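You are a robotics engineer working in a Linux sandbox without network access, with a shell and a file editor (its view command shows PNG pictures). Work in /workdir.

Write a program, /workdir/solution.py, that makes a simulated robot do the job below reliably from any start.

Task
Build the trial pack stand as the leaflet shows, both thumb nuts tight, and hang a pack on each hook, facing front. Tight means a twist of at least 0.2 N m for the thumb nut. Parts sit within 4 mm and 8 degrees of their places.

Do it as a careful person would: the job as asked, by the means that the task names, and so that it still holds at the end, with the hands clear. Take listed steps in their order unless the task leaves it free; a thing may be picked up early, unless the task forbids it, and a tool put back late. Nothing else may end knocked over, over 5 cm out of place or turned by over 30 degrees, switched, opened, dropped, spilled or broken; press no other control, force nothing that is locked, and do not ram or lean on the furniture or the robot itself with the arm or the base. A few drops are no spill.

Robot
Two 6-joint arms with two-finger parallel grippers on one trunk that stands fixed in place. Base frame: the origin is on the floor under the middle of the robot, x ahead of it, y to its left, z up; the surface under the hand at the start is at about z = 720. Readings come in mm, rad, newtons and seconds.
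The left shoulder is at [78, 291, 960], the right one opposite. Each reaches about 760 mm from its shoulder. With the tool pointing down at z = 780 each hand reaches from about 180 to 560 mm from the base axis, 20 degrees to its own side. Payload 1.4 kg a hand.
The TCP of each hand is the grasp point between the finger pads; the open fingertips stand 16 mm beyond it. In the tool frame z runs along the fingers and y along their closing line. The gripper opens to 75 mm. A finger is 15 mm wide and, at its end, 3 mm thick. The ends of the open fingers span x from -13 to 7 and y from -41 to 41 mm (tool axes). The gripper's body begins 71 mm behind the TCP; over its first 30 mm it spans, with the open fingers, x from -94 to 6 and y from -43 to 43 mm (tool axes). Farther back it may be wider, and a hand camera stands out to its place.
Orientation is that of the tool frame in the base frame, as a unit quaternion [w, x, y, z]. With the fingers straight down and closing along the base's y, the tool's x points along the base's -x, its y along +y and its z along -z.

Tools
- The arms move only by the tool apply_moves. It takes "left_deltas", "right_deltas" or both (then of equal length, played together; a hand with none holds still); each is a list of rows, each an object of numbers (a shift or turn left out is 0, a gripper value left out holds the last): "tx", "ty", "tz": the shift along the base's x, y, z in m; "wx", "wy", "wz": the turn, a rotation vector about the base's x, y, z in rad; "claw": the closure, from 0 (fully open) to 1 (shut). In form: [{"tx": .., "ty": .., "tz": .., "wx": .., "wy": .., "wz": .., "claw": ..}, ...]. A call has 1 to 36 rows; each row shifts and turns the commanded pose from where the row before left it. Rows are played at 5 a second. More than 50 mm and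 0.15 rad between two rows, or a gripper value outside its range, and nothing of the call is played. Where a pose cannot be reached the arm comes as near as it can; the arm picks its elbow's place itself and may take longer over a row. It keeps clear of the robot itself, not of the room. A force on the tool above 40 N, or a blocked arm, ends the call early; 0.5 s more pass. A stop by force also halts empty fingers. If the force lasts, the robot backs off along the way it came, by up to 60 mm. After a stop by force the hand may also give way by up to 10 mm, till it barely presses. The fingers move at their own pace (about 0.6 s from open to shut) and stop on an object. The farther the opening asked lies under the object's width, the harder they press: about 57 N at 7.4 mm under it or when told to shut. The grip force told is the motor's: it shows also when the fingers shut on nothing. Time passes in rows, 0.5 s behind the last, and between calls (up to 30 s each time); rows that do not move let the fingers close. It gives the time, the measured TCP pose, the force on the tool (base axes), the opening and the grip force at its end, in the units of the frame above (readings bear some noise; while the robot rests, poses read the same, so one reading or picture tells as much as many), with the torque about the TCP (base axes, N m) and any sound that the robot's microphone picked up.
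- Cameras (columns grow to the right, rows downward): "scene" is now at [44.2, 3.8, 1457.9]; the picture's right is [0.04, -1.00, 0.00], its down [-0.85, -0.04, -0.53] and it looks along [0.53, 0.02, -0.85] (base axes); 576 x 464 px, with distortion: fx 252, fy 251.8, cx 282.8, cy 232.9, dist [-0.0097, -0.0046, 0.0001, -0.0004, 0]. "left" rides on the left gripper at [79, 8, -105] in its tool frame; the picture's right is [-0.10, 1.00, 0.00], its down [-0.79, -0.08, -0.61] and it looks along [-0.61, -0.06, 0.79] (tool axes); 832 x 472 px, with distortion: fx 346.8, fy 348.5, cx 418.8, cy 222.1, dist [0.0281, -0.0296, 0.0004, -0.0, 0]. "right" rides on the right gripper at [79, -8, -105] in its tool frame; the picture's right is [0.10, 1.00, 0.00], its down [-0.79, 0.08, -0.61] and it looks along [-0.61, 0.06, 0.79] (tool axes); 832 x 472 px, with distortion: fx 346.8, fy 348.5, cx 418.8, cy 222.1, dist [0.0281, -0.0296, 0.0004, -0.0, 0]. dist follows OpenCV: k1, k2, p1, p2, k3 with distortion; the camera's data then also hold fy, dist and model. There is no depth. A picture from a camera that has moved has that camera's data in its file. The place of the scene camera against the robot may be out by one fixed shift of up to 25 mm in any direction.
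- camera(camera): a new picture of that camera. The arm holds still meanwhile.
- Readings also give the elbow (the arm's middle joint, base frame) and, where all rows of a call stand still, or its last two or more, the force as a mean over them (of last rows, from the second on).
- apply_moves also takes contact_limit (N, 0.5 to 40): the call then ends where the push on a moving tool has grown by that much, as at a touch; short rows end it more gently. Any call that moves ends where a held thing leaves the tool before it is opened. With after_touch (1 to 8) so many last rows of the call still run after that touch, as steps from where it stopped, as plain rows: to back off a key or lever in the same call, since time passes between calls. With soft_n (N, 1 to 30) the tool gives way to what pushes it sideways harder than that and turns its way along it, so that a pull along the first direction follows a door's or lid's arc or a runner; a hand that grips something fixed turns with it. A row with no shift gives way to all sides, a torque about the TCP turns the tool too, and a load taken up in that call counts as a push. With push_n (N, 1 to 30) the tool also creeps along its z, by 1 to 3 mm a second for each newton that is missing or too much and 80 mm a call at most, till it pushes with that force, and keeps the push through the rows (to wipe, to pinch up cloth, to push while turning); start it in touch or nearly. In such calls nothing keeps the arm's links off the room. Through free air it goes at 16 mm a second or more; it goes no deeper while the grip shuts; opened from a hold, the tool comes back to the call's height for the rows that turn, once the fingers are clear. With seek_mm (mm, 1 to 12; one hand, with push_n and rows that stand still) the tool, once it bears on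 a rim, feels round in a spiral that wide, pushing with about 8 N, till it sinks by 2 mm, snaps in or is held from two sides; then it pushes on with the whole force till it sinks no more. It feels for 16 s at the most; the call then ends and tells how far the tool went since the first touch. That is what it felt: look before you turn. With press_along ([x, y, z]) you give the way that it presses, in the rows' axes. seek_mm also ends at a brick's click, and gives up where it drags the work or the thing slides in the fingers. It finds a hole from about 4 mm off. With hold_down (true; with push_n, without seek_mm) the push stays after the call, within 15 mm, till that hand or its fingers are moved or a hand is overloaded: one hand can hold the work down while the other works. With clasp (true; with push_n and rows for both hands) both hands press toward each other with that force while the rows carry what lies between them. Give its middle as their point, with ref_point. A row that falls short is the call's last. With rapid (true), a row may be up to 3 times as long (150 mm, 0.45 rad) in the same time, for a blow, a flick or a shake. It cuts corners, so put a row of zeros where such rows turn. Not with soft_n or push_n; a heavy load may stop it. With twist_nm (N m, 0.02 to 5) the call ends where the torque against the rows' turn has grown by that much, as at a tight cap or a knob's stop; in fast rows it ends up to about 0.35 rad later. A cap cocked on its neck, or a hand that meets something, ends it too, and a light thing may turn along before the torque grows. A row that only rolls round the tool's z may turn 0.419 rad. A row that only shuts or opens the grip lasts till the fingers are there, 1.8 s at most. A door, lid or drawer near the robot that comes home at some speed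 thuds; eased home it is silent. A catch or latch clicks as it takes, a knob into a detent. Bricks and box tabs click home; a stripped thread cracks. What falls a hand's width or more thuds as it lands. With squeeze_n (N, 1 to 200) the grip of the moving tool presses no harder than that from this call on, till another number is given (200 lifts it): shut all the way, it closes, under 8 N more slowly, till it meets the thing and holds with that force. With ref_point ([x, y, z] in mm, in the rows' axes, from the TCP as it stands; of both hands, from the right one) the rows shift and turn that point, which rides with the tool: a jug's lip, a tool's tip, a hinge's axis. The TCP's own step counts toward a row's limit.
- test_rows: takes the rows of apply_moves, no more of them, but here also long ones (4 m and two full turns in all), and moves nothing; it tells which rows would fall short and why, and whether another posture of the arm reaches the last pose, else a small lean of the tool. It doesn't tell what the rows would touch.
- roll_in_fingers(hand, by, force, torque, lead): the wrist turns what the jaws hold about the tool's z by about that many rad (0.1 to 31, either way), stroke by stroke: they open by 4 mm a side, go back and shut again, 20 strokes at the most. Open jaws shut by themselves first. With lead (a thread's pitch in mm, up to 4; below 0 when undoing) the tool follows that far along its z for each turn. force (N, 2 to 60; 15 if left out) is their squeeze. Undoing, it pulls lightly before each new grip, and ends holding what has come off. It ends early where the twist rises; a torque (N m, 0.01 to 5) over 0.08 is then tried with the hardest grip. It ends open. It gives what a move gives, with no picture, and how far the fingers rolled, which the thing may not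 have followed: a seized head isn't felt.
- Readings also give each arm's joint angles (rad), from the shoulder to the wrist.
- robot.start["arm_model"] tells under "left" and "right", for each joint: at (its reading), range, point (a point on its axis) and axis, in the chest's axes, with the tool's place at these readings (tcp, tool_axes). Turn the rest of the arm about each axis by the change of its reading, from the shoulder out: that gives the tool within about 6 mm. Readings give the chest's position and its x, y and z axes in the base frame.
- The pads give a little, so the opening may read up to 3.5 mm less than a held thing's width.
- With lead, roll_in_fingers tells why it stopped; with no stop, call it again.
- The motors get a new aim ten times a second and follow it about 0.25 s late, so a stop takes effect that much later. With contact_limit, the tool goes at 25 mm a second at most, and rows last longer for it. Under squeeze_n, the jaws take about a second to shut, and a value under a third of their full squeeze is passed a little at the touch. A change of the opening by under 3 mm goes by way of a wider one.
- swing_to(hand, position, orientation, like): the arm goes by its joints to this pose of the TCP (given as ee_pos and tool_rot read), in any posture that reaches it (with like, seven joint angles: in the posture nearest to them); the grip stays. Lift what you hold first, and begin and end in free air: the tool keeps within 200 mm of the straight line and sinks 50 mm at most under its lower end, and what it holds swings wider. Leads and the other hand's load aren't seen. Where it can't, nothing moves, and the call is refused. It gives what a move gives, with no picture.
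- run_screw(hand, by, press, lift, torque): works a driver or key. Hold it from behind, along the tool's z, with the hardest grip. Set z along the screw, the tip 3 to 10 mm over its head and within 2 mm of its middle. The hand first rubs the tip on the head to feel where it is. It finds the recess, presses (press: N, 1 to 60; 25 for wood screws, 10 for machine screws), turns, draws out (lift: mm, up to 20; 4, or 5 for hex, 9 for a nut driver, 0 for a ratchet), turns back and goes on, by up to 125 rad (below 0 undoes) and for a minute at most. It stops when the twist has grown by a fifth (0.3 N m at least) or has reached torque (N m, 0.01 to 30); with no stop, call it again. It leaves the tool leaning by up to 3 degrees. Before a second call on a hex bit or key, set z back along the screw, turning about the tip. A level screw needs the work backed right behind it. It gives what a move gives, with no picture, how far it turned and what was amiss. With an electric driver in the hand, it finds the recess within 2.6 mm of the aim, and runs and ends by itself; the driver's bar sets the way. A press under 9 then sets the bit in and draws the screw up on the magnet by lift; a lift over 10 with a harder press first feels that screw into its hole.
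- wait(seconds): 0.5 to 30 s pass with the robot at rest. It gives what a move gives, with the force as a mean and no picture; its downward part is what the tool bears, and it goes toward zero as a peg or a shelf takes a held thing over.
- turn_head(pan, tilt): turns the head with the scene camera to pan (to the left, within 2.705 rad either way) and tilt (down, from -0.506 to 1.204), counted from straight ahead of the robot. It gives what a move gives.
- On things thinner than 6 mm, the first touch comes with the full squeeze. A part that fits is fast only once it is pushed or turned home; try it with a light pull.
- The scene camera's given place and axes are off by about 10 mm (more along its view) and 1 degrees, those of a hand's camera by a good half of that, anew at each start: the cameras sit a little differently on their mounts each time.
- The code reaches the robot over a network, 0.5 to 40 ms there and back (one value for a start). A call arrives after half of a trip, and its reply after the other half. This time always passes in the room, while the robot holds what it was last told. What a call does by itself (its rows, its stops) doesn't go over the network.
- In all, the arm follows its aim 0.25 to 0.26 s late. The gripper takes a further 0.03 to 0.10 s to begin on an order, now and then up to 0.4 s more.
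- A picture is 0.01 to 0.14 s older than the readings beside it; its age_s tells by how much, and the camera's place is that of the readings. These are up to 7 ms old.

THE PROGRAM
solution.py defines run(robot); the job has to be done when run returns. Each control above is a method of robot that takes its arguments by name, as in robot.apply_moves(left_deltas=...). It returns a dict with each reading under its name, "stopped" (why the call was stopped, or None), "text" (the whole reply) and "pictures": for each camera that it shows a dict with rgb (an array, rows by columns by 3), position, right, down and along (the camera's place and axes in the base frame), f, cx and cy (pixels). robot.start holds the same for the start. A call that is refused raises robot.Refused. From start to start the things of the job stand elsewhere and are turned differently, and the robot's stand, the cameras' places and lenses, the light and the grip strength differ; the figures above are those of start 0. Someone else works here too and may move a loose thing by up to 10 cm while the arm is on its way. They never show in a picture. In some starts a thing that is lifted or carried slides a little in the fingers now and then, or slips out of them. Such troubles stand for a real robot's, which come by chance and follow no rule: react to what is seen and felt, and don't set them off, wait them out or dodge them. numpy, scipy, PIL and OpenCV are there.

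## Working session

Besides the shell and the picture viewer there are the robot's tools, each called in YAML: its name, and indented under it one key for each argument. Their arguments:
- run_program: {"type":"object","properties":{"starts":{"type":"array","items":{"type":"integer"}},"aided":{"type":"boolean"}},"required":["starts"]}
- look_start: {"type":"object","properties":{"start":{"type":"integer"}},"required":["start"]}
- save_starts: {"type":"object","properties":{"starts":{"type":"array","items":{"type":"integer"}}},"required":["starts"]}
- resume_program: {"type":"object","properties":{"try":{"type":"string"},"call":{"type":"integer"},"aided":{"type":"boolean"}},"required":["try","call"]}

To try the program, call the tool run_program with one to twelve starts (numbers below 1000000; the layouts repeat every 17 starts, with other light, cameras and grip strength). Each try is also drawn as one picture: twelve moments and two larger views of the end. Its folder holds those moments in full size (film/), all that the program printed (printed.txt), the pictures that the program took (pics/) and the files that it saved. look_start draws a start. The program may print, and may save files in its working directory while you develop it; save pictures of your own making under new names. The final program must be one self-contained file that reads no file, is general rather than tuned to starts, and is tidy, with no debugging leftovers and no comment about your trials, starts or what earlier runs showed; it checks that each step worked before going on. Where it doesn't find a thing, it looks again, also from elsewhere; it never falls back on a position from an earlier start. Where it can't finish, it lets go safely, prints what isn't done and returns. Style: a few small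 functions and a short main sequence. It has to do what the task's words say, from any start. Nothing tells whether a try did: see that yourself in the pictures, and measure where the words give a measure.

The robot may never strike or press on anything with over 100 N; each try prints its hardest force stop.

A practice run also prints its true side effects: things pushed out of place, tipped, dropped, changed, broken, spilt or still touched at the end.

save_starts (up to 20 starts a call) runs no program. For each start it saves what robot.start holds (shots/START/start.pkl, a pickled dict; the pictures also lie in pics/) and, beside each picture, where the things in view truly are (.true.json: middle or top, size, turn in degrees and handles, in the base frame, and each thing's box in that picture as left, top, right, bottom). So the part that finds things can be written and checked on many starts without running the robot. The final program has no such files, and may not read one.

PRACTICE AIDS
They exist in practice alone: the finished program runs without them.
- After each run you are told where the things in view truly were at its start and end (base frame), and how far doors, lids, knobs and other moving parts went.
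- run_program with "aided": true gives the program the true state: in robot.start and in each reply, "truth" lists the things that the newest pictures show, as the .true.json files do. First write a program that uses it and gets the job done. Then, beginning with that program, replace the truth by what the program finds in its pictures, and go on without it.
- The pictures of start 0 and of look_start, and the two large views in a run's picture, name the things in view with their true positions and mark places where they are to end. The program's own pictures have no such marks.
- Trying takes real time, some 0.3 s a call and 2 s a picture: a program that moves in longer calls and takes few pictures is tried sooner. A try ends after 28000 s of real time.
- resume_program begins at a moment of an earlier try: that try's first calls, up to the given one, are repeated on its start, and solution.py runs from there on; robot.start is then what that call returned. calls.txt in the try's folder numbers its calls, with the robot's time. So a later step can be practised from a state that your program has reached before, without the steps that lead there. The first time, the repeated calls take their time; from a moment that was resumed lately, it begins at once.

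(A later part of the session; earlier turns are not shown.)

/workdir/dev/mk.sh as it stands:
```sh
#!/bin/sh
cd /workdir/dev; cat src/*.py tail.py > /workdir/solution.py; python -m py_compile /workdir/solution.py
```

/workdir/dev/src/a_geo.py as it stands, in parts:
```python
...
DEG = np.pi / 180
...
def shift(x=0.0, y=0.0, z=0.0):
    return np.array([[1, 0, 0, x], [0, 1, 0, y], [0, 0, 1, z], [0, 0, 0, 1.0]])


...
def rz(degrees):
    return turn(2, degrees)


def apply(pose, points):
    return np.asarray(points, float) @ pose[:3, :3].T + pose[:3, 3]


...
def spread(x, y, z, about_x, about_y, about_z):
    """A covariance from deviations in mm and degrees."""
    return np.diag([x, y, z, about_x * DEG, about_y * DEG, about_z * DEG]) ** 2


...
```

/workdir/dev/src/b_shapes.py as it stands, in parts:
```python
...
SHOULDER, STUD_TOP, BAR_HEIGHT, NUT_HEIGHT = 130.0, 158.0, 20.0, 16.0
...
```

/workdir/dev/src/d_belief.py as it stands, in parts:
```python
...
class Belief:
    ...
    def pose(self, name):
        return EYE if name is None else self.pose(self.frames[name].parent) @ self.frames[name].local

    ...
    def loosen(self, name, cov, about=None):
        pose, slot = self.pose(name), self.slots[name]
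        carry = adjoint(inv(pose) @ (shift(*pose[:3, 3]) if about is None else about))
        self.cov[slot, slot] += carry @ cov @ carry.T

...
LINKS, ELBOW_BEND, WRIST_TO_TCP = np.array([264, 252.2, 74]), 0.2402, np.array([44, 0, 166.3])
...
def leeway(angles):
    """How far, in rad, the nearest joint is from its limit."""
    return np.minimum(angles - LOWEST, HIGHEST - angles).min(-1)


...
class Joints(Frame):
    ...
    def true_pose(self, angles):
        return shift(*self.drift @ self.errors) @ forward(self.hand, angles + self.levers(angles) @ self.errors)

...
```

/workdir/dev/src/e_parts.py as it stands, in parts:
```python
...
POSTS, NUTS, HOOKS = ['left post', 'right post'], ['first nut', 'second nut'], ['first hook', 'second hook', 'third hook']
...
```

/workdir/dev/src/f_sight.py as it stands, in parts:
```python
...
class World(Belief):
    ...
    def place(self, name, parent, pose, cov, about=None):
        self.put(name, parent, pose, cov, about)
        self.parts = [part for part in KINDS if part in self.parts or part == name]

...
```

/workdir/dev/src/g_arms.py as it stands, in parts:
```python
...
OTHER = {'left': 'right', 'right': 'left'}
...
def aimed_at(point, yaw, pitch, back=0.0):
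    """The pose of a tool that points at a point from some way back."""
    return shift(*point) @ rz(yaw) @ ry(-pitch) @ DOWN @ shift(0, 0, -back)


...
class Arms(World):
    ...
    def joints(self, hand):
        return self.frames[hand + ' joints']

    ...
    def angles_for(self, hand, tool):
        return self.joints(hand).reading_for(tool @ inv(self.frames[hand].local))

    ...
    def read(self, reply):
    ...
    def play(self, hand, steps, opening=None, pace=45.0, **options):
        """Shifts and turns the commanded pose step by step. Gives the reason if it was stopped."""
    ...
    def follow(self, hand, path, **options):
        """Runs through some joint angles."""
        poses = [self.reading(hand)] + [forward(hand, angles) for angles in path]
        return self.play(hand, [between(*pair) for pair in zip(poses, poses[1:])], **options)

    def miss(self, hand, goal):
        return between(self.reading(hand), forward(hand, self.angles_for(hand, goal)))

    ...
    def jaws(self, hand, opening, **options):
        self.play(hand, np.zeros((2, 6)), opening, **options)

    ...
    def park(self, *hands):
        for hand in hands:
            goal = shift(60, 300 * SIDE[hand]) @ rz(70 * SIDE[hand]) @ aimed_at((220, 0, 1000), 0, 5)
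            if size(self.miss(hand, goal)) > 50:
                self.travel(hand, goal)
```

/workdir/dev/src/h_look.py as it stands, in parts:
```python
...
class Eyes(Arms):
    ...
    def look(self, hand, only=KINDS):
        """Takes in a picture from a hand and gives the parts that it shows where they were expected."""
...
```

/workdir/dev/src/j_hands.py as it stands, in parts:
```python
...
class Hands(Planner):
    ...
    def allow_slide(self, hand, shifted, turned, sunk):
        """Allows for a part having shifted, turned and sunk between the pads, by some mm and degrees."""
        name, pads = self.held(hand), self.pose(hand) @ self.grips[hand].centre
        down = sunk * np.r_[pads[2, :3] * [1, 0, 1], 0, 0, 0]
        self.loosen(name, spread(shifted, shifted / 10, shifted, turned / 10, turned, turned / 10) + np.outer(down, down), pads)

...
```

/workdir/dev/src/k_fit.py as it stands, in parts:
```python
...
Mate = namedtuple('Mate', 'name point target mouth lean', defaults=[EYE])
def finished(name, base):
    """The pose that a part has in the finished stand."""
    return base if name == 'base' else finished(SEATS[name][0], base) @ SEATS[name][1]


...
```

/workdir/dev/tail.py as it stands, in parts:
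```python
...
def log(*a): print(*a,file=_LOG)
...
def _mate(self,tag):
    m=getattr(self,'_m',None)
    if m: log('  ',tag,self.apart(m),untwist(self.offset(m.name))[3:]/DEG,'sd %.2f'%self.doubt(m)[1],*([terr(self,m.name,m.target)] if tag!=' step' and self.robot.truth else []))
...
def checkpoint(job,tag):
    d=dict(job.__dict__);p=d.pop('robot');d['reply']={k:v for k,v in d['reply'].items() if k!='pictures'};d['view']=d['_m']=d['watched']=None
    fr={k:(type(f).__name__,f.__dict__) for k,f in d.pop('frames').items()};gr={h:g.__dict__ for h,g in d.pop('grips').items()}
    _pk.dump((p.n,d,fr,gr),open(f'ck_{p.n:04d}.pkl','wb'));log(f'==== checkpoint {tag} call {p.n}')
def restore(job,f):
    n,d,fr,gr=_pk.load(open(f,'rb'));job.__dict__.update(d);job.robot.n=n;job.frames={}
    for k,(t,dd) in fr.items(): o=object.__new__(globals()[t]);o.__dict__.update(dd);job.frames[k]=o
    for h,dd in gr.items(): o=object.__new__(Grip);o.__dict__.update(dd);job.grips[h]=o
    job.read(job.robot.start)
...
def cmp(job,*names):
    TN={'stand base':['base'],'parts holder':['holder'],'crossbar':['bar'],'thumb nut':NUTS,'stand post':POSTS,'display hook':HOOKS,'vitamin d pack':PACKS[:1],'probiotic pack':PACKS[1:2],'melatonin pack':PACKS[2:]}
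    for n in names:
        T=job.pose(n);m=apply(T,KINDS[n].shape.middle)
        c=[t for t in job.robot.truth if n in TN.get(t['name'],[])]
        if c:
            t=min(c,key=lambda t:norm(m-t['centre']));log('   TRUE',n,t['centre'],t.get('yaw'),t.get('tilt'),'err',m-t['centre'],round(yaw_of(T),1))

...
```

```bash
cd /workdir/dev; ./lg 032 . 110 | grep -v ' sink \|^ ->' | sed '/nut on call/q'; sed -n '/nut on call/,$p' ../runs/032_start2/log.txt | grep -v '^left_\|^right_\|^chest\|^head\|^clock' | cut -c1-420 | head -40
```

```text
#296 bring first nut [ 0. 0. 18.]
#296 fetch first nut [459.4 157.3 878.5] [ 0. 0. 18.]
#296 plan first nut [ 0.1 0.1 18. ]
#296 grasp first nut left grip(p0 w27 b9)
#296 travel left [347.1 217.7 803.9] 
 #298 left basb:73 grep:65 firn:70 blup:83 holh:91 lefp:- barb:-
 #302 left basb:76 firn:68 grep:74
#313 check_load left
 #314 left basb:73 grep:67 firn:84 lefp:71
#314 travel left [459.5 156.6 932.8]
#315 check_load left
 #316 left basb:78 barb:67 lefp:61 firn:90 blup:86
#316 watch left 
#316 travel right [347.7 157.3 933.2] 
 #318 right barb:79 blup:77 rigp:63 lefp:86 firn:93
 ray az 2 el -8 d 245
 WATCH [ 0.8 1. 29.4] [0.4 0.6 0.2] sd 0.65 ERR [0.3 0.7 0.4]
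#318 travel right [347.7 157.2 933.2] 
 #320 right barb:77 blup:74 lefp:83 rigp:67 firn:93
 ray az 2 el -8 d 245
 WATCH [ 0.8 1. 29.5] [0.4 0.6 0.3] sd 0.56 ERR [0.3 0.7 0.5]
 #328 right barb:76 lefp:82 rigp:66 firn:66
 #329 left basb:74 barb:73 lefp:59 firn:82
 GLANCE [ 1.6 -0.9 4.7] [-0.4 -0.1 0.1] sd 2.46 ERR [ 1.3 0.7 -0.3]
==== checkpoint nut above call 329
 #335 right barb:69 rigp:76 lefp:67 firn:87
 #336 left basb:78 barb:67 lefp:53 firn:83
 GLANCE [ 2.1 -0.6 -2. ] [-0.3 -0.6 0.5] sd 0.62 ERR [0.7 0. 0. ]
==== checkpoint nut on call 336
==== checkpoint nut on call 336
[-13.3  32.2  80.6  63.9   2.7 -91.7]
    #337 roll_ l n0 [0. 0. 0. 0. 0. 0.] {'by': 6.3, 'force': 20, 'torque': 0.3, 'lead': 1.0} [461.1, 151.0, 906.5] F [2.7, 0.6, 15.3] w 25.7 22.6 the wrist has no room to roll
      {'left_mean force': [0.72, 1.15, 14.96], 'right_mean force': [-0.65, -1.97, 0.3], 'fingers rolled': 0.0, 'strokes': 0}
fingers rolled: 0.0
strokes: 0
stopped: the wrist has no room to roll
   #338 right camera barb:68 blup:76 rigp:77 lefp:85 firn:92
   TRUE first nut [460.0, 155.0, 892.0] 64.0 1 err [-1.4 -0.6  0.7] -86.4
   TRUE bar [467.0, 33.0, 870.0] -86.0 0 err [ 0.6  1.2 -0.5] -86.0
   TRUE left post [460.0, 156.0, 807.0] 4.0 1 err [-1.2 -0.2  0.3] -86.9
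   ROLLED [ 0.9 -0.7 -1.6] [ 0.1 -0.7  0.5] sd 4.70 ERR [ 0.4 -0.2  0.4]
    #339 roll_ l n0 [0. 0. 0. 0. 0. 0.] {'by': 6.3, 'force': 20, 'torque': 0.3, 'lead': 1.0} [460.7, 150.7, 906.4] F [2.0, 1.5, 16.1] w 25.7 23.4 the wrist has no room to roll
      {'left_mean force': [2.52, 1.1, 16.08], 'right_mean force': [-0.65, -2.04, 0.38], 'fingers rolled': 0.0, 'strokes': 0}
fingers rolled: 0.0
strokes: 0
stopped: the wrist has no room to roll
   #340 right camera barb:72 blup:78 rigp:79 lefp:82 firn:92
   TRUE first nut [460.0, 155.0, 892.0] 64.0 1 err [-1.5  0.   0.6] -86.5
   TRUE bar [467.0, 33.0, 870.0] -86.0 0 err [ 0.7  1.1 -0.6] -85.9
   TRUE left post [460.0, 156.0, 807.0] 4.0 1 err [-1.2  0.5  0.2] -87.1
   ROLLED [ 1.1 -0.8 -1.6] [0.6 0.1 0.6] sd 3.94 ERR [ 0.4 -0.4  0.4]
  base         on table      [435.7  32.8 738.6] -86.5 tilt 0.3 True
  holder       on table      [ 558.9 -178.   741.1] -74.5 tilt 0.2 True
  bar          on base       [467.7  34.1 869.4] -85.9 tilt 0.8 True
  first nut    on left       [458.5 155.  892.6] -86.5 tilt 0.4 True
  second nut   on table      [ 342.9 -194.8  727.9] 110.8 tilt 0.0 True
  orange pack  on table      [612.4 374.2 766.5] -100.1 tilt 0.1 True
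  green pack   on table      [508.9 470.1 766.9] 17.9 tilt 0.1 True
  blue pack    on table      [539.4 330.1 766.4] -112.7 tilt 0.2 True
  left post    on base       [458.8 156.5 807.2] -87.1 tilt 0.4 True
  right post   on base       [473.6 -87.9 806.4] -87.2 tilt 0.6 True
  first hook   on holder     [ 512.7 -136.8  753.8] -74.5 tilt 0.7 True
  second hook  on holder     [ 526.4 -186.9  754. ] -74.6 tilt 0.7 True
  third hook   on holder     [ 540.7 -237.2  753.9] -74.6 tilt 0.7 True
```

```bash
cd /workdir/dev; cat > script.py <<'E'
restore(job,'/workdir/runs/032_start2/ck_0336.pkl')
name='first nut';hand='left'
m=job._m=Mate(name,(0,0,0),POSTS[0],(0,0,STUD_TOP))
def spin(deg,dz=0,**k):
    c=apply(job.pose(name),(0,0,0));T=job.pose(hand);n=int(abs(deg)/8)+1
    path=[job.angles_for(hand,shift(*c+[0,0,dz*f])@rz(-deg*f)@shift(*-c)@T) for f in np.linspace(0,1,n+1)[1:]]
    job.follow(hand,path,**k);log('  angles',job.joints(hand).angles/DEG,'T',job.reply[hand+'_wrist_torque'])
def see(tag):
    job.allow_slide(hand,1,1,1);job.look(OTHER[hand]);cmp(job,name,'bar',POSTS[0],'base');_mate(job,tag)
job.play(hand,[[0,0,4,0,0,0]]);see('eased')
spin(60);see('spun')
for k in range(3):
    job.read(robot.roll_in_fingers(hand=hand,by=12.6,force=20,torque=.3,lead=1.0))
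    log('  angles',job.joints(hand).angles/DEG,'T',job.reply[hand+'_wrist_torque'],job.reply['clock'])
    see('ROLLED')
E
./mk.sh
```

```text
(no output)
```

resume_program:
  try: "032_start2"
  call: 336
  aided: true

```text
start 2: the program ran to its end; ended at 462 s after 10 calls; force stops 0; side effects: hooks nut is still touched; picture: runs/033_start2/film.png
truly, at the start (base frame, mm): stand base middle [598.0, 98.0, 739.0], turned -93.0 degrees; stand post middle [608.0, -122.0, 809.0], turned -75.0 degrees; stand post middle [629.0, -199.0, 809.0], turned -75.0 degrees; crossbar middle [412.0, 43.0, 731.0], turned -89.0 degrees; display hook middle [514.0, -135.0, 755.0], turned -75.0 degrees; vitamin d pack middle [614.0, 373.0, 767.0], turned -100.0 degrees; display hook middle [528.0, -185.0, 755.0], turned -75.0 degrees; probiotic pack middle [410.0, 213.0, 767.0], turned -5.0 degrees; display hook middle [542.0, -235.0, 755.0], turned -75.0 degrees; melatonin pack middle [477.0, 252.0, 767.0], turned 174.0 degrees; thumb nut middle [351.0, 219.0, 728.0], turned 6.0 degrees; thumb nut middle [351.0, 29.0, 728.0], turned 71.0 degrees; magnesium bottle middle [375.0, -425.0, 764.0], turned -80.0 degrees; biotin bottle middle [405.0, -340.0, 758.0], turned -105.0 degrees; turmeric bottle middle [465.0, -425.0, 763.0], turned -65.0 degrees; brown carton left bottom flap middle [395.0, -580.0, 728.0], turned to 0.0 degrees (shut 90.0, open 0.0)
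truly, at the end (base frame, mm): stand base middle [438.0, 34.0, 739.0], turned -87.0 degrees; stand post middle [461.0, 156.0, 807.0], turned 3.0 degrees; stand post middle [475.0, -87.0, 807.0], turned -87.0 degrees; crossbar middle [468.0, 34.0, 870.0], turned -87.0 degrees; display hook middle [514.0, -135.0, 755.0], turned -74.0 degrees; vitamin d pack middle [614.0, 373.0, 767.0], turned -100.0 degrees; display hook middle [528.0, -185.0, 755.0], turned -74.0 degrees; probiotic pack middle [512.0, 469.0, 767.0], turned 18.0 degrees; display hook middle [542.0, -235.0, 755.0], turned -74.0 degrees; melatonin pack middle [541.0, 329.0, 767.0], turned -112.0 degrees; thumb nut middle [461.0, 155.0, 892.0], turned 61.0 degrees; leaflet middle [793.0, -31.0, 853.0], turned -86.0 degrees; parts holder middle [560.0, -176.0, 742.0], turned -74.0 degrees
truly, parts that move: brown carton left bottom flap turns from 90 (shut) to 0 (open) degrees: 0 at the start, 0 to 0 on the way, 0 at the end; brown carton front bottom flap turns from 90 (shut) to 0 (open) degrees: 0 at the start, 0 to 0 on the way, 0 at the end
calls 346 time 43
```

```bash
cd /workdir/dev; grep -v ' on table \| on holder \| on base ' ../runs/033_start2/log.txt | cut -c1-220 | sed 's/  */ /g'
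```

```text
 #337 apply l n1 [0. 0. 4. 0. 0. 0.] [461.7, 152.1, 907.4] F [2.7, 0.0, 9.8] w 25.4 56.6 
 #338 right camera barb:70 blup:77 rigp:76 lefp:67 firn:90
 TRUE first nut [461.0, 156.0, 892.0] 64.0 1 err [-1.8 -0.7 1.1] -86.4
 TRUE bar [468.0, 34.0, 870.0] -87.0 0 err [-0.4 0.2 -0.5] -86.0
 TRUE left post [460.0, 157.0, 807.0] 4.0 1 err [-1.1 -0.2 0.4] -86.9
 TRUE base [438.0, 34.0, 739.0] -87.0 0 err [-2.3 -1.2 -0.4] -86.5
 eased [ 2. -0.3 -1.3] [ 0. -0.5 0.5] sd 0.63 ERR [ 0.5 -0.7 0.7]
 #339 apply l n8 [ 0.2 -0.4 -3.3 3.5 -2.1 -59.8] [461.7, 151.5, 907.2] F [-6.3, 1.2, 6.3] w 25.4 56.8 
 angles [-13.4 32.6 79.6 64.4 2.5 -89.6] T [-0.04, 0.06, 0.01]
 #340 right camera barb:69 blup:78 rigp:77 lefp:87 firn:86
 TRUE first nut [461.0, 155.0, 892.0] 61.0 1 err [-1.8 -0.2 0.8] -88.6
 TRUE bar [468.0, 34.0, 870.0] -87.0 0 err [-0.3 0.1 -0.4] -85.9
 TRUE left post [460.0, 156.0, 807.0] 3.0 1 err [-0.9 -0. 0.5] -86.9
 TRUE base [438.0, 34.0, 739.0] -87.0 0 err [-2.3 -1.2 -0.4] -86.6
 spun [ 0.9 -0.7 -1.7] [ 0.2 -0.4 -1.7] sd 4.47 ERR [ 0.1 -1. 0.3]
 #341 roll_ l n0 [0. 0. 0. 0. 0. 0.] {'by': 12.6, 'force': 20, 'torque': 0.3, 'lead': 1.0} [461.9, 151.7, 907.2] F [-5.3, 1.2, 7.6] w 25.7 23.9 the wrist has no room to roll
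 {'left_mean force': [-4.08, 1.28, 7.17], 'right_mean force': [-0.42, -1.98, 0.45], 'fingers rolled': 0.0, 'strokes': 0}
 angles [-13.4 32.8 79.3 64.7 2.5 -89.4] T [0.0, 0.09, 0.04] 457.6
 #342 right camera barb:72 blup:78 rigp:79 lefp:84 firn:89
 TRUE first nut [461.0, 155.0, 892.0] 61.0 1 err [-1.5 0.3 0.6] -88.8
 TRUE bar [468.0, 34.0, 870.0] -87.0 0 err [-0.3 0. -0.5] -85.9
 TRUE left post [461.0, 156.0, 807.0] 3.0 1 err [-1.8 0.4 0.5] -87.0
 TRUE base [438.0, 34.0, 739.0] -87.0 0 err [-2.3 -1.2 -0.4] -86.6
 ROLLED [ 1. -0.5 -1.8] [ 0.4 0.1 -1.8] sd 3.88 ERR [0.1 0.3 0.2]
 #343 roll_ l n0 [0. 0. 0. 0. 0. 0.] {'by': 12.6, 'force': 20, 'torque': 0.3, 'lead': 1.0} [462.0, 152.0, 907.2] F [-0.7, 0.7, 7.8] w 25.7 24.7 the wrist has no room to roll
 {'left_mean force': [-1.1, 0.33, 8.16], 'right_mean force': [-0.44, -1.7, 0.41], 'fingers rolled': 0.0, 'strokes': 0}
 angles [-13.3 32.8 79.4 64.6 2.5 -89.4] T [0.04, 0.09, 0.01] 459.9
 #344 right camera barb:72 blup:80 rigp:79 lefp:84 firn:91
 TRUE first nut [461.0, 155.0, 892.0] 61.0 1 err [-1.4 0.5 0.6] -88.7
 TRUE bar [468.0, 34.0, 870.0] -87.0 0 err [-0.2 0. -0.5] -85.9
 TRUE left post [461.0, 156.0, 807.0] 3.0 1 err [-1.8 0.5 0.4] -87.0
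 TRUE base [438.0, 34.0, 739.0] -87.0 0 err [-2.3 -1.2 -0.4] -86.6
 ROLLED [ 0.9 -0.4 -1.8] [ 0.6 0.4 -1.7] sd 3.69 ERR [0.1 0.3 0.2]
 #345 roll_ l n0 [0. 0. 0. 0. 0. 0.] {'by': 12.6, 'force': 20, 'torque': 0.3, 'lead': 1.0} [462.1, 152.0, 907.2] F [-0.9, 0.4, 7.5] w 25.7 23.4 the wrist has no room to roll
 {'left_mean force': [-1.33, 0.69, 8.06], 'right_mean force': [-0.78, -1.58, 0.47], 'fingers rolled': 0.0, 'strokes': 0}
 angles [-13.3 32.8 79.3 64.7 2.5 -89.4] T [0.03, 0.1, 0.02] 462.2
 #346 right camera barb:72 blup:79 rigp:79 lefp:84 firn:91
 TRUE first nut [461.0, 155.0, 892.0] 61.0 1 err [-1.3 0.4 0.6] -88.7
 TRUE bar [468.0, 34.0, 870.0] -87.0 0 err [-0.2 -0. -0.5] -85.9
 TRUE left post [461.0, 156.0, 807.0] 3.0 1 err [-1.7 0.6 0.4] -87.0
 TRUE base [438.0, 34.0, 739.0] -87.0 0 err [-2.3 -1.2 -0.4] -86.6
 ROLLED [ 0.9 -0.4 -1.8] [ 0.7 0.5 -1.7] sd 3.54 ERR [0.1 0.4 0.2]
 first nut on left [459.7 155.4 892.6] -88.7 tilt 0.6 True
```

```bash
cd /workdir/dev; cat > script.py <<'E'
restore(job,'/workdir/runs/032_start2/ck_0336.pkl')
name='first nut';hand='left'
m=job._m=Mate(name,(0,0,0),POSTS[0],(0,0,STUD_TOP))
def test():
    for a in(-.3,-1,-2,-3,.3):
        r=robot.test_rows(left_deltas=[{'wz':a/10}]*10);log(a,r['text'][:300].replace('\n',' | '))
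test()
job.park('right');test()
def spin(deg,dz=0,**k):
    c=apply(job.pose(name),(0,0,0));T=job.pose(hand);n=int(abs(deg)/8)+1
    path=[job.angles_for(hand,shift(*c+[0,0,dz*f])@rz(-deg*f)@shift(*-c)@T) for f in np.linspace(0,1,n+1)[1:]]
    job.follow(hand,path,**k);log('  angles',job.joints(hand).angles/DEG,'T',job.reply[hand+'_wrist_torque'])
def see(tag):
    job.allow_slide(hand,1,1,1);job.look(hand);cmp(job,name,'bar',POSTS[0],'base')
job.play(hand,[[0,0,4,0,0,0]])
spin(60);log(job.reply['text'][-200:]);see('spun')
for k in range(3):
    job.read(robot.roll_in_fingers(hand=hand,by=12.6,force=20,torque=.3,lead=1.0))
    log('  angles',job.joints(hand).angles/DEG,'T',job.reply[hand+'_wrist_torque'],job.reply['clock'])
    see('ROLLED')
E
./mk.sh
```

```text
(no output)
```

resume_program:
  try: "032_start2"
  call: 336
  aided: true

```text
start 2: the program ran to its end; ended at 544 s after 20 calls; force stops 0; side effects: hooks nut is still touched; picture: runs/034_start2/film.png
truly, at the start (base frame, mm): stand base middle [598.0, 98.0, 739.0], turned -93.0 degrees; stand post middle [608.0, -122.0, 809.0], turned -75.0 degrees; stand post middle [629.0, -199.0, 809.0], turned -75.0 degrees; crossbar middle [412.0, 43.0, 731.0], turned -89.0 degrees; display hook middle [514.0, -135.0, 755.0], turned -75.0 degrees; vitamin d pack middle [614.0, 373.0, 767.0], turned -100.0 degrees; display hook middle [528.0, -185.0, 755.0], turned -75.0 degrees; probiotic pack middle [410.0, 213.0, 767.0], turned -5.0 degrees; display hook middle [542.0, -235.0, 755.0], turned -75.0 degrees; melatonin pack middle [477.0, 252.0, 767.0], turned 174.0 degrees; thumb nut middle [351.0, 219.0, 728.0], turned 6.0 degrees; thumb nut middle [351.0, 29.0, 728.0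], turned 71.0 degrees; magnesium bottle middle [375.0, -425.0, 764.0], turned -80.0 degrees; biotin bottle middle [405.0, -340.0, 758.0], turned -105.0 degrees; turmeric bottle middle [465.0, -425.0, 763.0], turned -65.0 degrees; brown carton left bottom flap middle [395.0, -580.0, 728.0], turned to 0.0 degrees (shut 90.0, open 0.0)
truly, at the end (base frame, mm): stand base middle [438.0, 34.0, 739.0], turned -87.0 degrees; stand post middle [461.0, 156.0, 807.0], turned 3.0 degrees; stand post middle [475.0, -88.0, 807.0], turned -87.0 degrees; crossbar middle [469.0, 33.0, 870.0], turned -87.0 degrees; display hook middle [514.0, -135.0, 755.0], turned -74.0 degrees; vitamin d pack middle [614.0, 373.0, 767.0], turned -100.0 degrees; display hook middle [528.0, -185.0, 755.0], turned -74.0 degrees; display hook middle [542.0, -235.0, 755.0], turned -74.0 degrees; melatonin pack middle [541.0, 329.0, 767.0], turned -112.0 degrees; thumb nut middle [462.0, 154.0, 892.0], turned -136.0 degrees; thumb nut middle [346.0, -193.0, 728.0], turned 163.0 degrees; magnesium bottle middle [375.0, -425.0, 764.0], turned -80.0 degrees; brown carton left bottom flap middle [395.0, -580.0, 728.0], turned to 0.0 degrees (shut 90.0, open 0.0); parts holder middle [560.0, -176.0, 742.0], turned -74.0 degrees; leaflet middle [793.0, -31.0, 853.0], turned -86.0 degrees; brown carton front bottom flap middle [391.0, -610.0, 722.0], turned to 0.0 degrees (shut 90.0, open 0.0)
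truly, parts that move: brown carton left bottom flap turns from 90 (shut) to 0 (open) degrees: 0 at the start, 0 to 0 on the way, 0 at the end; brown carton front bottom flap turns from 90 (shut) to 0 (open) degrees: 0 at the start, 0 to 0 on the way, 0 at the end
calls 346 time 69
```

```bash
cd /workdir/dev; grep -v ' on table \| on holder \| on base ' ../runs/034_start2/log.txt | cut -c1-320 | sed 's/  */ /g'
```

```text
-0.3 every row is in reach
-1 left hand would fall short: row 1, 2, 3, 4, 5, 6, 7, 8, 9, 10 (row 1: the arm would meet the other arm; short by 0.0 mm and 0.07 rad; no clear posture reaches the last pose from here; it does with the tool turned by [0.087, -0.244, 0.017] rad about the base axes)
-2 left hand would fall short: row 1, 2, 3, 4, 5, 6, 7, 8, 9, 10 (row 1: the arm would meet the other arm; short by 0.0 mm and 0.175 rad; no clear posture reaches the last pose from here; it does with the tool turned by [0.087, -0.524, 0.017] rad about the base axes)
-3 left hand would fall short: row 1, 2, 3, 4, 5, 6, 7, 8, 9, 10 (row 1: the arm would meet the other arm; short by 0.0 mm and 0.279 rad; no clear posture reaches the last pose from here; it does with the tool turned by [-0.017, -0.262, 0.0] rad about the base axes)
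0.3 every row is in reach
3s #336 travel right [ 135.2 -506.7 1000. ]
 #337 apply r n28 [-219.2 -663.9 59.6 17.2 33.1 -82.8] [130.3, -502.2, 1002.3] F [-1.2, 3.3, -2.3] w 74.5 0.1 
-0.3 every row is in reach
-1 every row is in reach
-2 every row is in reach
-3 every row is in reach
0.3 every row is in reach
 #338 apply l n1 [0. 0. 4. 0. 0. 0.] [461.9, 151.7, 907.2] F [-7.0, 2.3, 6.7] w 25.4 56.8 
 #339 apply l n8 [ 0.3 -0.7 -3.3 3.5 -2.1 -59.8] [458.9, 151.3, 904.1] F [-7.0, 2.1, 7.9] w 25.4 56.7 
 angles [-16.3 41.9 64.4 70.8 1.9 -35.2] T [-0.01, 0.12, 0.1]
eft joints allow a turn about the tool's z of: [2.793, -1.396]
chest position: [-0.2, -0.1, 959.9]
chest axes: [[1.0, 0.0, 0.0001], [0.0, 1.0, 0.0], [-0.0001, 0.0, 1.0]]
head pan, tilt: [0.002, 1.049]
 #340 left camera blup:69 grep:69 orap:80 holh:80 basb:62 barb:76 lefp:55 rigp:61 firh:76 firn:84
 TRUE first nut [457.0, 156.0, 892.0] 4.0 1 err [-0.2 0.7 -0.6] -146.3
 TRUE bar [466.0, 35.0, 870.0] -86.0 0 err [-0.5 -0.4 -0. ] -86.2
 TRUE left post [459.0, 157.0, 807.0] 3.0 1 err [-0.2 -0.2 0.4] -86.9
 TRUE base [438.0, 34.0, 739.0] -87.0 0 err [-2.3 -1.2 -0.4] -86.5
 #341 roll_ l n0 [0. 0. 0. 0. 0. 0.] {'by': 12.6, 'force': 20, 'torque': 0.3, 'lead': 1.0} [464.8, 150.0, 907.8] F [-0.7, 0.3, 1.3] w 26.1 16.0 the arm has no room for the strokes
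 {'fingers rolled': 2.496, 'strokes': 5}
 angles [-25.5 29. 84.8 63. -0. 117.2] T [-0.08, 0.07, 0.02] 493.5
 #342 left camera basb:74 holh:77 barb:48 lefp:67 rigp:69 firh:83 firn:58
 TRUE first nut [462.0, 155.0, 891.0] -137.0 1 err [0.1 0.2 0.7] 51.7
 TRUE bar [469.0, 34.0, 870.0] -87.0 0 err [-3. 0.8 -0.6] -86.3
 TRUE left post [461.0, 156.0, 807.0] 3.0 1 err [-3.2 -1.2 0.5] -87.2
 TRUE base [438.0, 34.0, 739.0] -87.0 0 err [-2.3 -1.2 -0.4] -86.5
 #343 roll_ l n0 [0. 0. 0. 0. 0. 0.] {'by': 12.6, 'force': 20, 'torque': 0.3, 'lead': 1.0} [460.8, 143.7, 908.8] F [-0.9, 1.5, -0.1] w 26.1 16.9 the arm has no room for the strokes
 {'fingers rolled': 0.052, 'strokes': 3}
 angles [-26.8 28.5 85.5 62.7 -0.7 117.7] T [-0.02, -0.09, 0.02] 518.4
 #344 left camera basb:69 barb:60 holh:78 rigp:70 lefp:72 firh:79 firn:81
 TRUE first nut [463.0, 154.0, 892.0] -136.0 1 err [-2.3 0. -3.6] 50.4
 TRUE bar [469.0, 33.0, 870.0] -87.0 1 err [-0.9 1.2 -0.2] -87.4
 TRUE left post [462.0, 156.0, 807.0] 3.0 2 err [-4.3 -1.2 0.4] -86.8
 TRUE base [438.0, 34.0, 739.0] -87.0 0 err [-2.3 -1.2 -0.4] -86.5
 #345 roll_ l n0 [0. 0. 0. 0. 0. 0.] {'by': 12.6, 'force': 20, 'torque': 0.3, 'lead': 1.0} [457.1, 140.9, 910.1] F [-4.3, 3.0, -0.7] w 25.7 16.6 the arm has no room for the strokes
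 {'fingers rolled': 0.052, 'strokes': 3}
 angles [-27.8 28.4 85.4 63.5 -1.8 117.5] T [-0.04, -0.06, 0.0] 543.6
 #346 left camera basb:73 barb:55 holh:80 rigp:69 lefp:71 firh:79 firn:80
 TRUE first nut [462.0, 154.0, 892.0] -136.0 2 err [-2.3 -0.7 -3.8] 50.0
 TRUE bar [469.0, 33.0, 870.0] -87.0 0 err [-1.1 1. -0. ] -87.2
 TRUE left post [461.0, 156.0, 807.0] 3.0 2 err [-3.6 -1.5 0.4] -86.7
 TRUE base [438.0, 34.0, 739.0] -87.0 0 err [-2.3 -1.2 -0.4] -86.5
 first nut on left [459.7 153.3 888.2] 50.0 tilt 3.1 True
```

```bash
cd /workdir/dev; cat > script.py <<'E'
restore(job,'/workdir/runs/032_start2/ck_0336.pkl')
name='first nut';hand='left'
m=job._m=Mate(name,(0,0,0),POSTS[0],(0,0,STUD_TOP))
job.park('right')
log([k for k in job.reply if k.startswith('left')])
def sweep(z):
    c=apply(finished(POSTS[0],job.pose('base')),(0,0,z))
    A=np.array([job.angles_for(hand,aimed_at(c,yaw,0)) for yaw in range(0,360,8)])
    A=A[np.argsort(A[:,5])]
    return A[(leeway(A)>.08)&(A[:,2]>ELBOW_BEND+30*DEG)]
z=156
A=sweep(z+20);log(A[[0,-1]]/DEG,len(A))
A=A[A[:,5]>job.joints(hand).angles[5]]
job.follow(hand,A,twist_nm=.3);log('T',job.reply[hand+'_wrist_torque'],job.joints(hand).angles[5]/DEG)
job.place(name,POSTS[0],job.pose(name),spread(.3,.3,1,1,1,1))
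for k in range(16):
    A=sweep(z+20.5)
    job.jaws(hand,39)
    job.follow(hand,A[::-1]);job.loosen(name,spread(0,0,.7,0,0,0));job.look(hand);cmp(job,name,'bar','base')
    z=apply(inv(job.pose(POSTS[0]))@job.pose(name),(0,0,0))[2];log('Z',round(z,2),'miss',job.miss(hand,job.joints(hand).true_pose(A[0]))[:3],job.reply['clock'])
    if z<151.5 and not globals().get('ck'): checkpoint(job,'nearly');ck=1
    job.jaws(hand,0)
    s=job.follow(hand,A[1:],twist_nm=.3);log('T',job.reply[hand+'_wrist_torque'],job.joints(hand).angles[5]/DEG)
    if s: log(job.reply['text'][-300:]);break
job.look(hand);cmp(job,name,'bar','base')
E
./mk.sh
```

```text
(no output)
```

resume_program:
  try: "032_start2"
  call: 336
  aided: true

```text
start 2: the program ran to its end; ended at 606 s after 48 calls; force stops 0; side effects: hooks nut is still touched; picture: runs/035_start2/film.png
truly, at the start (base frame, mm): stand base middle [598.0, 98.0, 739.0], turned -93.0 degrees; stand post middle [608.0, -122.0, 809.0], turned -75.0 degrees; stand post middle [629.0, -199.0, 809.0], turned -75.0 degrees; crossbar middle [412.0, 43.0, 731.0], turned -89.0 degrees; display hook middle [514.0, -135.0, 755.0], turned -75.0 degrees; vitamin d pack middle [614.0, 373.0, 767.0], turned -100.0 degrees; display hook middle [528.0, -185.0, 755.0], turned -75.0 degrees; probiotic pack middle [410.0, 213.0, 767.0], turned -5.0 degrees; display hook middle [542.0, -235.0, 755.0], turned -75.0 degrees; melatonin pack middle [477.0, 252.0, 767.0], turned 174.0 degrees; thumb nut middle [351.0, 219.0, 728.0], turned 6.0 degrees; thumb nut middle [351.0, 29.0, 728.0], turned 71.0 degrees; magnesium bottle middle [375.0, -425.0, 764.0], turned -80.0 degrees; biotin bottle middle [405.0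, -340.0, 758.0], turned -105.0 degrees; turmeric bottle middle [465.0, -425.0, 763.0], turned -65.0 degrees; brown carton left bottom flap middle [395.0, -580.0, 728.0], turned to 0.0 degrees (shut 90.0, open 0.0)
truly, at the end (base frame, mm): stand base middle [438.0, 34.0, 739.0], turned -87.0 degrees; stand post middle [460.0, 157.0, 809.0], turned 2.0 degrees; stand post middle [477.0, -86.0, 807.0], turned -87.0 degrees; crossbar middle [470.0, 35.0, 871.0], turned -86.0 degrees; display hook middle [514.0, -135.0, 755.0], turned -74.0 degrees; vitamin d pack middle [614.0, 373.0, 767.0], turned -100.0 degrees; display hook middle [528.0, -185.0, 755.0], turned -74.0 degrees; probiotic pack middle [512.0, 469.0, 767.0], turned 18.0 degrees; display hook middle [542.0, -235.0, 755.0], turned -74.0 degrees; melatonin pack middle [541.0, 329.0, 767.0], turned -112.0 degrees; thumb nut middle [460.0, 157.0, 888.0], turned 42.0 degrees; thumb nut middle [346.0, -193.0, 728.0], turned 163.0 degrees; magnesium bottle middle [375.0, -425.0, 764.0], turned -80.0 degrees; brown carton left bottom flap middle [395.0, -580.0, 728.0], turned to 0.0 degrees (shut 90.0, open 0.0); leaflet middle [793.0, -31.0, 853.0], turned -86.0 degrees; parts holder middle [560.0, -176.0, 742.0], turned -74.0 degrees
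truly, parts that move: brown carton left bottom flap turns from 90 (shut) to 0 (open) degrees: 0 at the start, 0 to 0 on the way, 0 at the end; brown carton front bottom flap turns from 90 (shut) to 0 (open) degrees: 0 at the start, 0 to 0 on the way, 0 at the end
calls 384 time 134
```

```bash
cd /workdir/dev; grep -v ' on table \| on holder \| on base \|TRUE ba\|camera\|n2 ' ../runs/035_start2/log.txt | cut -c1-190 | sed 's/  */ /g'
```

```text
1s #336 travel right [ 135.2 -506.7 1000. ]
 #337 apply r n28 [-219.2 -663.9 59.6 17.2 33.1 -82.8] [130.0, -502.2, 1002.3] F [-1.6, 3.1, -2.3] w 74.5 0.1 
['left_ee_pos', 'left_tool_rot', 'left_ft_force', 'left_wrist_torque', 'left_width', 'left_grasp_force', 'left_joint angles', 'left_elbow']
[[ -14.2 28.8 85.4 62.3 1. -110.2]
 [ -25.6 28.8 85.4 61.8 1.6 110.5]] 30
 #338 apply l n27 [ -0.2 -3.1 -0.1 13.3 -9.5 -214. ] {'twist_nm': 0.3} [461.6, 154.6, 905.1] F [-2.5, -1.8, 15.8] w 25.4 56.8 
 {"left joints allow a turn about the tool's z of": [0.0, -4.189]}
T [0.01, 0.31, 0.1] 111.43769719157038
 #340 apply l n30 [ -0.2 -0.8 12.3 -11.1 8.4 231.8] [461.7, 152.2, 907.9] F [7.1, -1.3, 0.3] w 39.4 0.0 
 TRUE first nut [460.0, 157.0, 891.0] -151.0 0 err [-0.9 5.8 -1.8] 59.0
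Z 152.83 miss [-0.5 -1.4 4.1] 473.1
 #343 apply l n29 [ -0.9 -2.8 1.7 12.1 -10.1 -230.9] {'twist_nm': 0.3} [461.0, 148.2, 908.3] F [-1.5, 1.4, -3.8] w 25.7 56.9 
 {"left joints allow a turn about the tool's z of": [0.0, -4.014]}
T [-0.1, -0.08, 0.04] 109.38151957756939
 #345 apply l n30 [ 0.7 4.1 -0.6 -12.5 9.2 231.2] [461.3, 153.3, 908.4] F [6.0, 0.0, 0.3] w 38.6 0.0 
 TRUE first nut [460.0, 157.0, 891.0] -21.0 0 err [-1.8 0.1 -1.8] 59.0
Z 152.87 miss [ 0.3 -1. 0.3] 489.3
 #348 apply l n29 [ -0.7 -3.8 -1.8 12.6 -9.5 -231.1] {'twist_nm': 0.3} [459.9, 148.6, 906.6] F [6.7, -3.8, -0.8] w 25.7 57.2 
 {"left joints allow a turn about the tool's z of": [0.0, -4.014]}
T [0.0, -0.01, 0.06] 108.90151992108969
 #350 apply l n30 [ 1.5 4.7 1.5 -12.5 9.5 230.8] [461.8, 154.6, 908.7] F [7.9, 0.5, 0.1] w 38.6 0.0 
 TRUE first nut [460.0, 157.0, 890.0] 108.0 0 err [-1.8 -0. -0.9] 59.0
Z 152.66 miss [ 0.1 -2.1 -0.3] 505.2
 #353 apply l n29 [ -1. -4.4 -2.7 12.3 -9.7 -230.9] {'twist_nm': 0.3} [460.2, 149.2, 907.4] F [4.9, -3.9, 1.5] w 25.4 56.7 
 {"left joints allow a turn about the tool's z of": [0.0, -4.014]}
T [0.0, 0.1, 0.1] 109.68478325824348
 #355 apply l n30 [ 1.8 3.6 1.1 -12.5 9. 231.2] [463.2, 154.2, 907.7] F [6.1, -0.5, 0.4] w 39.4 0.0 
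 TRUE first nut [460.0, 157.0, 889.0] -123.0 0 err [-1.8 0.2 -0.4] 59.0
Z 152.26 miss [-1.2 -1.2 0.8] 521.4
 #358 apply l n29 [ -2.6 -4. -0.5 12.7 -10.3 -231. ] {'twist_nm': 0.3} [460.3, 148.5, 905.8] F [-0.8, 0.6, -2.2] w 25.7 57.4 
 {"left joints allow a turn about the tool's z of": [0.0, -4.014]}
T [-0.06, -0.08, 0.07] 108.92804402607578
 #360 apply l n30 [ 2.2 3.9 1. -12.6 9.4 230.5] [462.3, 153.2, 907.7] F [8.1, -0.2, 0.5] w 39.8 0.0 
 TRUE first nut [460.0, 157.0, 889.0] 8.0 0 err [-1.8 0.1 -1.2] 59.0
Z 151.42 miss [-0.2 -0.7 0.3] 537.0
==== checkpoint nearly call 361
 #363 apply l n29 [ -1.9 -3.9 -1.4 12.4 -9.8 -230.7] {'twist_nm': 0.3} [460.2, 148.6, 905.3] F [-1.4, 1.3, -1.2] w 25.7 57.5 
 {"left joints allow a turn about the tool's z of": [0.0, -4.014]}
T [-0.07, -0.05, 0.07] 109.35003831232301
 #365 apply l n30 [ 1.9 4.3 1.4 -12.7 9.3 231.1] [463.0, 153.8, 908.2] F [-5.2, 0.7, -1.2] w 38.6 0.0 
 TRUE first nut [460.0, 157.0, 888.0] 137.0 0 err [-1.8 0.2 -0.9] 59.0
Z 150.81 miss [-0.9 -0.7 -1.1] 552.9
 #368 apply l n29 [ -2.8 -4.5 -3.3 12.4 -9.9 -231. ] {'twist_nm': 0.3} [459.4, 149.4, 905.9] F [-3.4, 0.6, -0.4] w 25.4 57.2 
 {"left joints allow a turn about the tool's z of": [0.0, -4.014]}
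T [-0.02, -0.02, 0.04] 109.04418297767315
 #370 apply l n30 [ 2.4 4.1 1.3 -12.7 9.4 230.8] [462.1, 153.1, 905.8] F [-0.2, -0.6, -0.2] w 39.4 0.2 
 TRUE first nut [460.0, 157.0, 888.0] -92.0 0 err [-1.9 -0.4 -1.5] 58.3
Z 150.15 miss [-0.2 0.2 0.5] 568.5
 #373 apply l n29 [ -1.8 -3.6 -1. 12.1 -10.1 -231. ] {'twist_nm': 0.3} [460.7, 149.1, 903.7] F [4.6, -2.6, 0.6] w 25.7 56.3 
 {"left joints allow a turn about the tool's z of": [0.0, -4.014]}
T [-0.06, -0.05, 0.05] 109.34377585866675
 #375 apply l n30 [ 2.1 3.3 1.3 -12.8 9.3 231. ] [463.3, 153.2, 906.4] F [3.4, -0.4, 0.0] w 38.6 0.0 
 TRUE first nut [460.0, 157.0, 887.0] 37.0 0 err [-1.9 -0.1 -1.3] 58.3
Z 149.82 miss [-1.6 -0.4 -0.4] 584.1
 #378 apply l n29 [ -2.5 -3.7 -2.2 12.4 -10.1 -231. ] {'twist_nm': 0.3} [460.0, 149.5, 904.3] F [7.1, -2.7, 0.9] w 25.7 57.0 
 {"left joints allow a turn about the tool's z of": [0.0, -4.014]}
T [-0.04, 0.11, 0.12] 109.39111113554968
 #380 apply l n30 [ 2.1 4.3 1.8 -12.6 9.5 231.1] [462.9, 154.3, 905.8] F [6.5, -0.8, 0.9] w 38.6 0.1 
 TRUE first nut [460.0, 157.0, 886.0] 167.0 0 err [-2. -0.1 -0.9] 58.6
Z 149.23 miss [-0.8 -1.7 0. ] 599.8
 #383 apply l n29 [ -2.3 -4.2 -1.5 12.2 -10.2 -230.9] {'twist_nm': 0.3} [461.7, 149.0, 902.0] F [-5.1, 1.8, -0.4] w 25.4 57.4 stopped in row 17 (left hand): the torque grew by the
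 {"left joints allow a turn about the tool's z of": [1.92, -2.269], 'stopped in row 17 (left hand)': 'the torque grew by the amount asked; the commanded pose is now the measured one'}
T [0.06, 0.01, -0.04] 9.153609835816644
 joints allow a turn about the tool's z of: [1.92, -2.269]
chest position: [-0.1, -0.1, 959.9]
chest axes: [[1.0, 0.0, 0.0], [0.0, 1.0, 0.0], [0.0, 0.0, 1.0]]
head pan, tilt: [0.002, 1.049]
stopped in row 17 (left hand): the torque grew by the amount asked; the commanded pose is now the measured one
 TRUE first nut [460.0, 157.0, 888.0] 42.0 0 err [-1.9 -0.2 -2.6] 58.1
 first nut on left post [458.1 156.8 885.4] 58.1 tilt 0.4 True
```

```bash
cd /workdir/dev; ls; wc -l src/*.py tail.py script.py; cat mk.sh
```

```text
bak
dbg.py
ed.py
g1.pkl
g1.py
g2.py
g3.pkl
g3.py
g4.py
g5.py
g6.py
g7.py
geo.py
head0.py
k0.py
lay.py
lg
lib.py
mk.sh
mont.py
ovs.py
script.py
shapes0.py
src
t1.py
t10.py
t11.py
t12.py
t13.py
t2.py
t3.py
t4.py
t5.py
t6.py
t7.py
t8.py
t9.py
tail.py
v0.py
x1.py
  101 src/a_geo.py
  234 src/b_shapes.py
  184 src/c_vision.py
  177 src/d_belief.py
   71 src/e_parts.py
  180 src/f_sight.py
  182 src/g_arms.py
  180 src/h_look.py
  172 src/i_plan.py
  112 src/j_hands.py
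  143 src/k_fit.py
   26 src/l_job.py
   92 tail.py
   25 script.py
 1879 total
#!/bin/sh
cd /workdir/dev; cat src/*.py tail.py > /workdir/solution.py; python -m py_compile /workdir/solution.py
```

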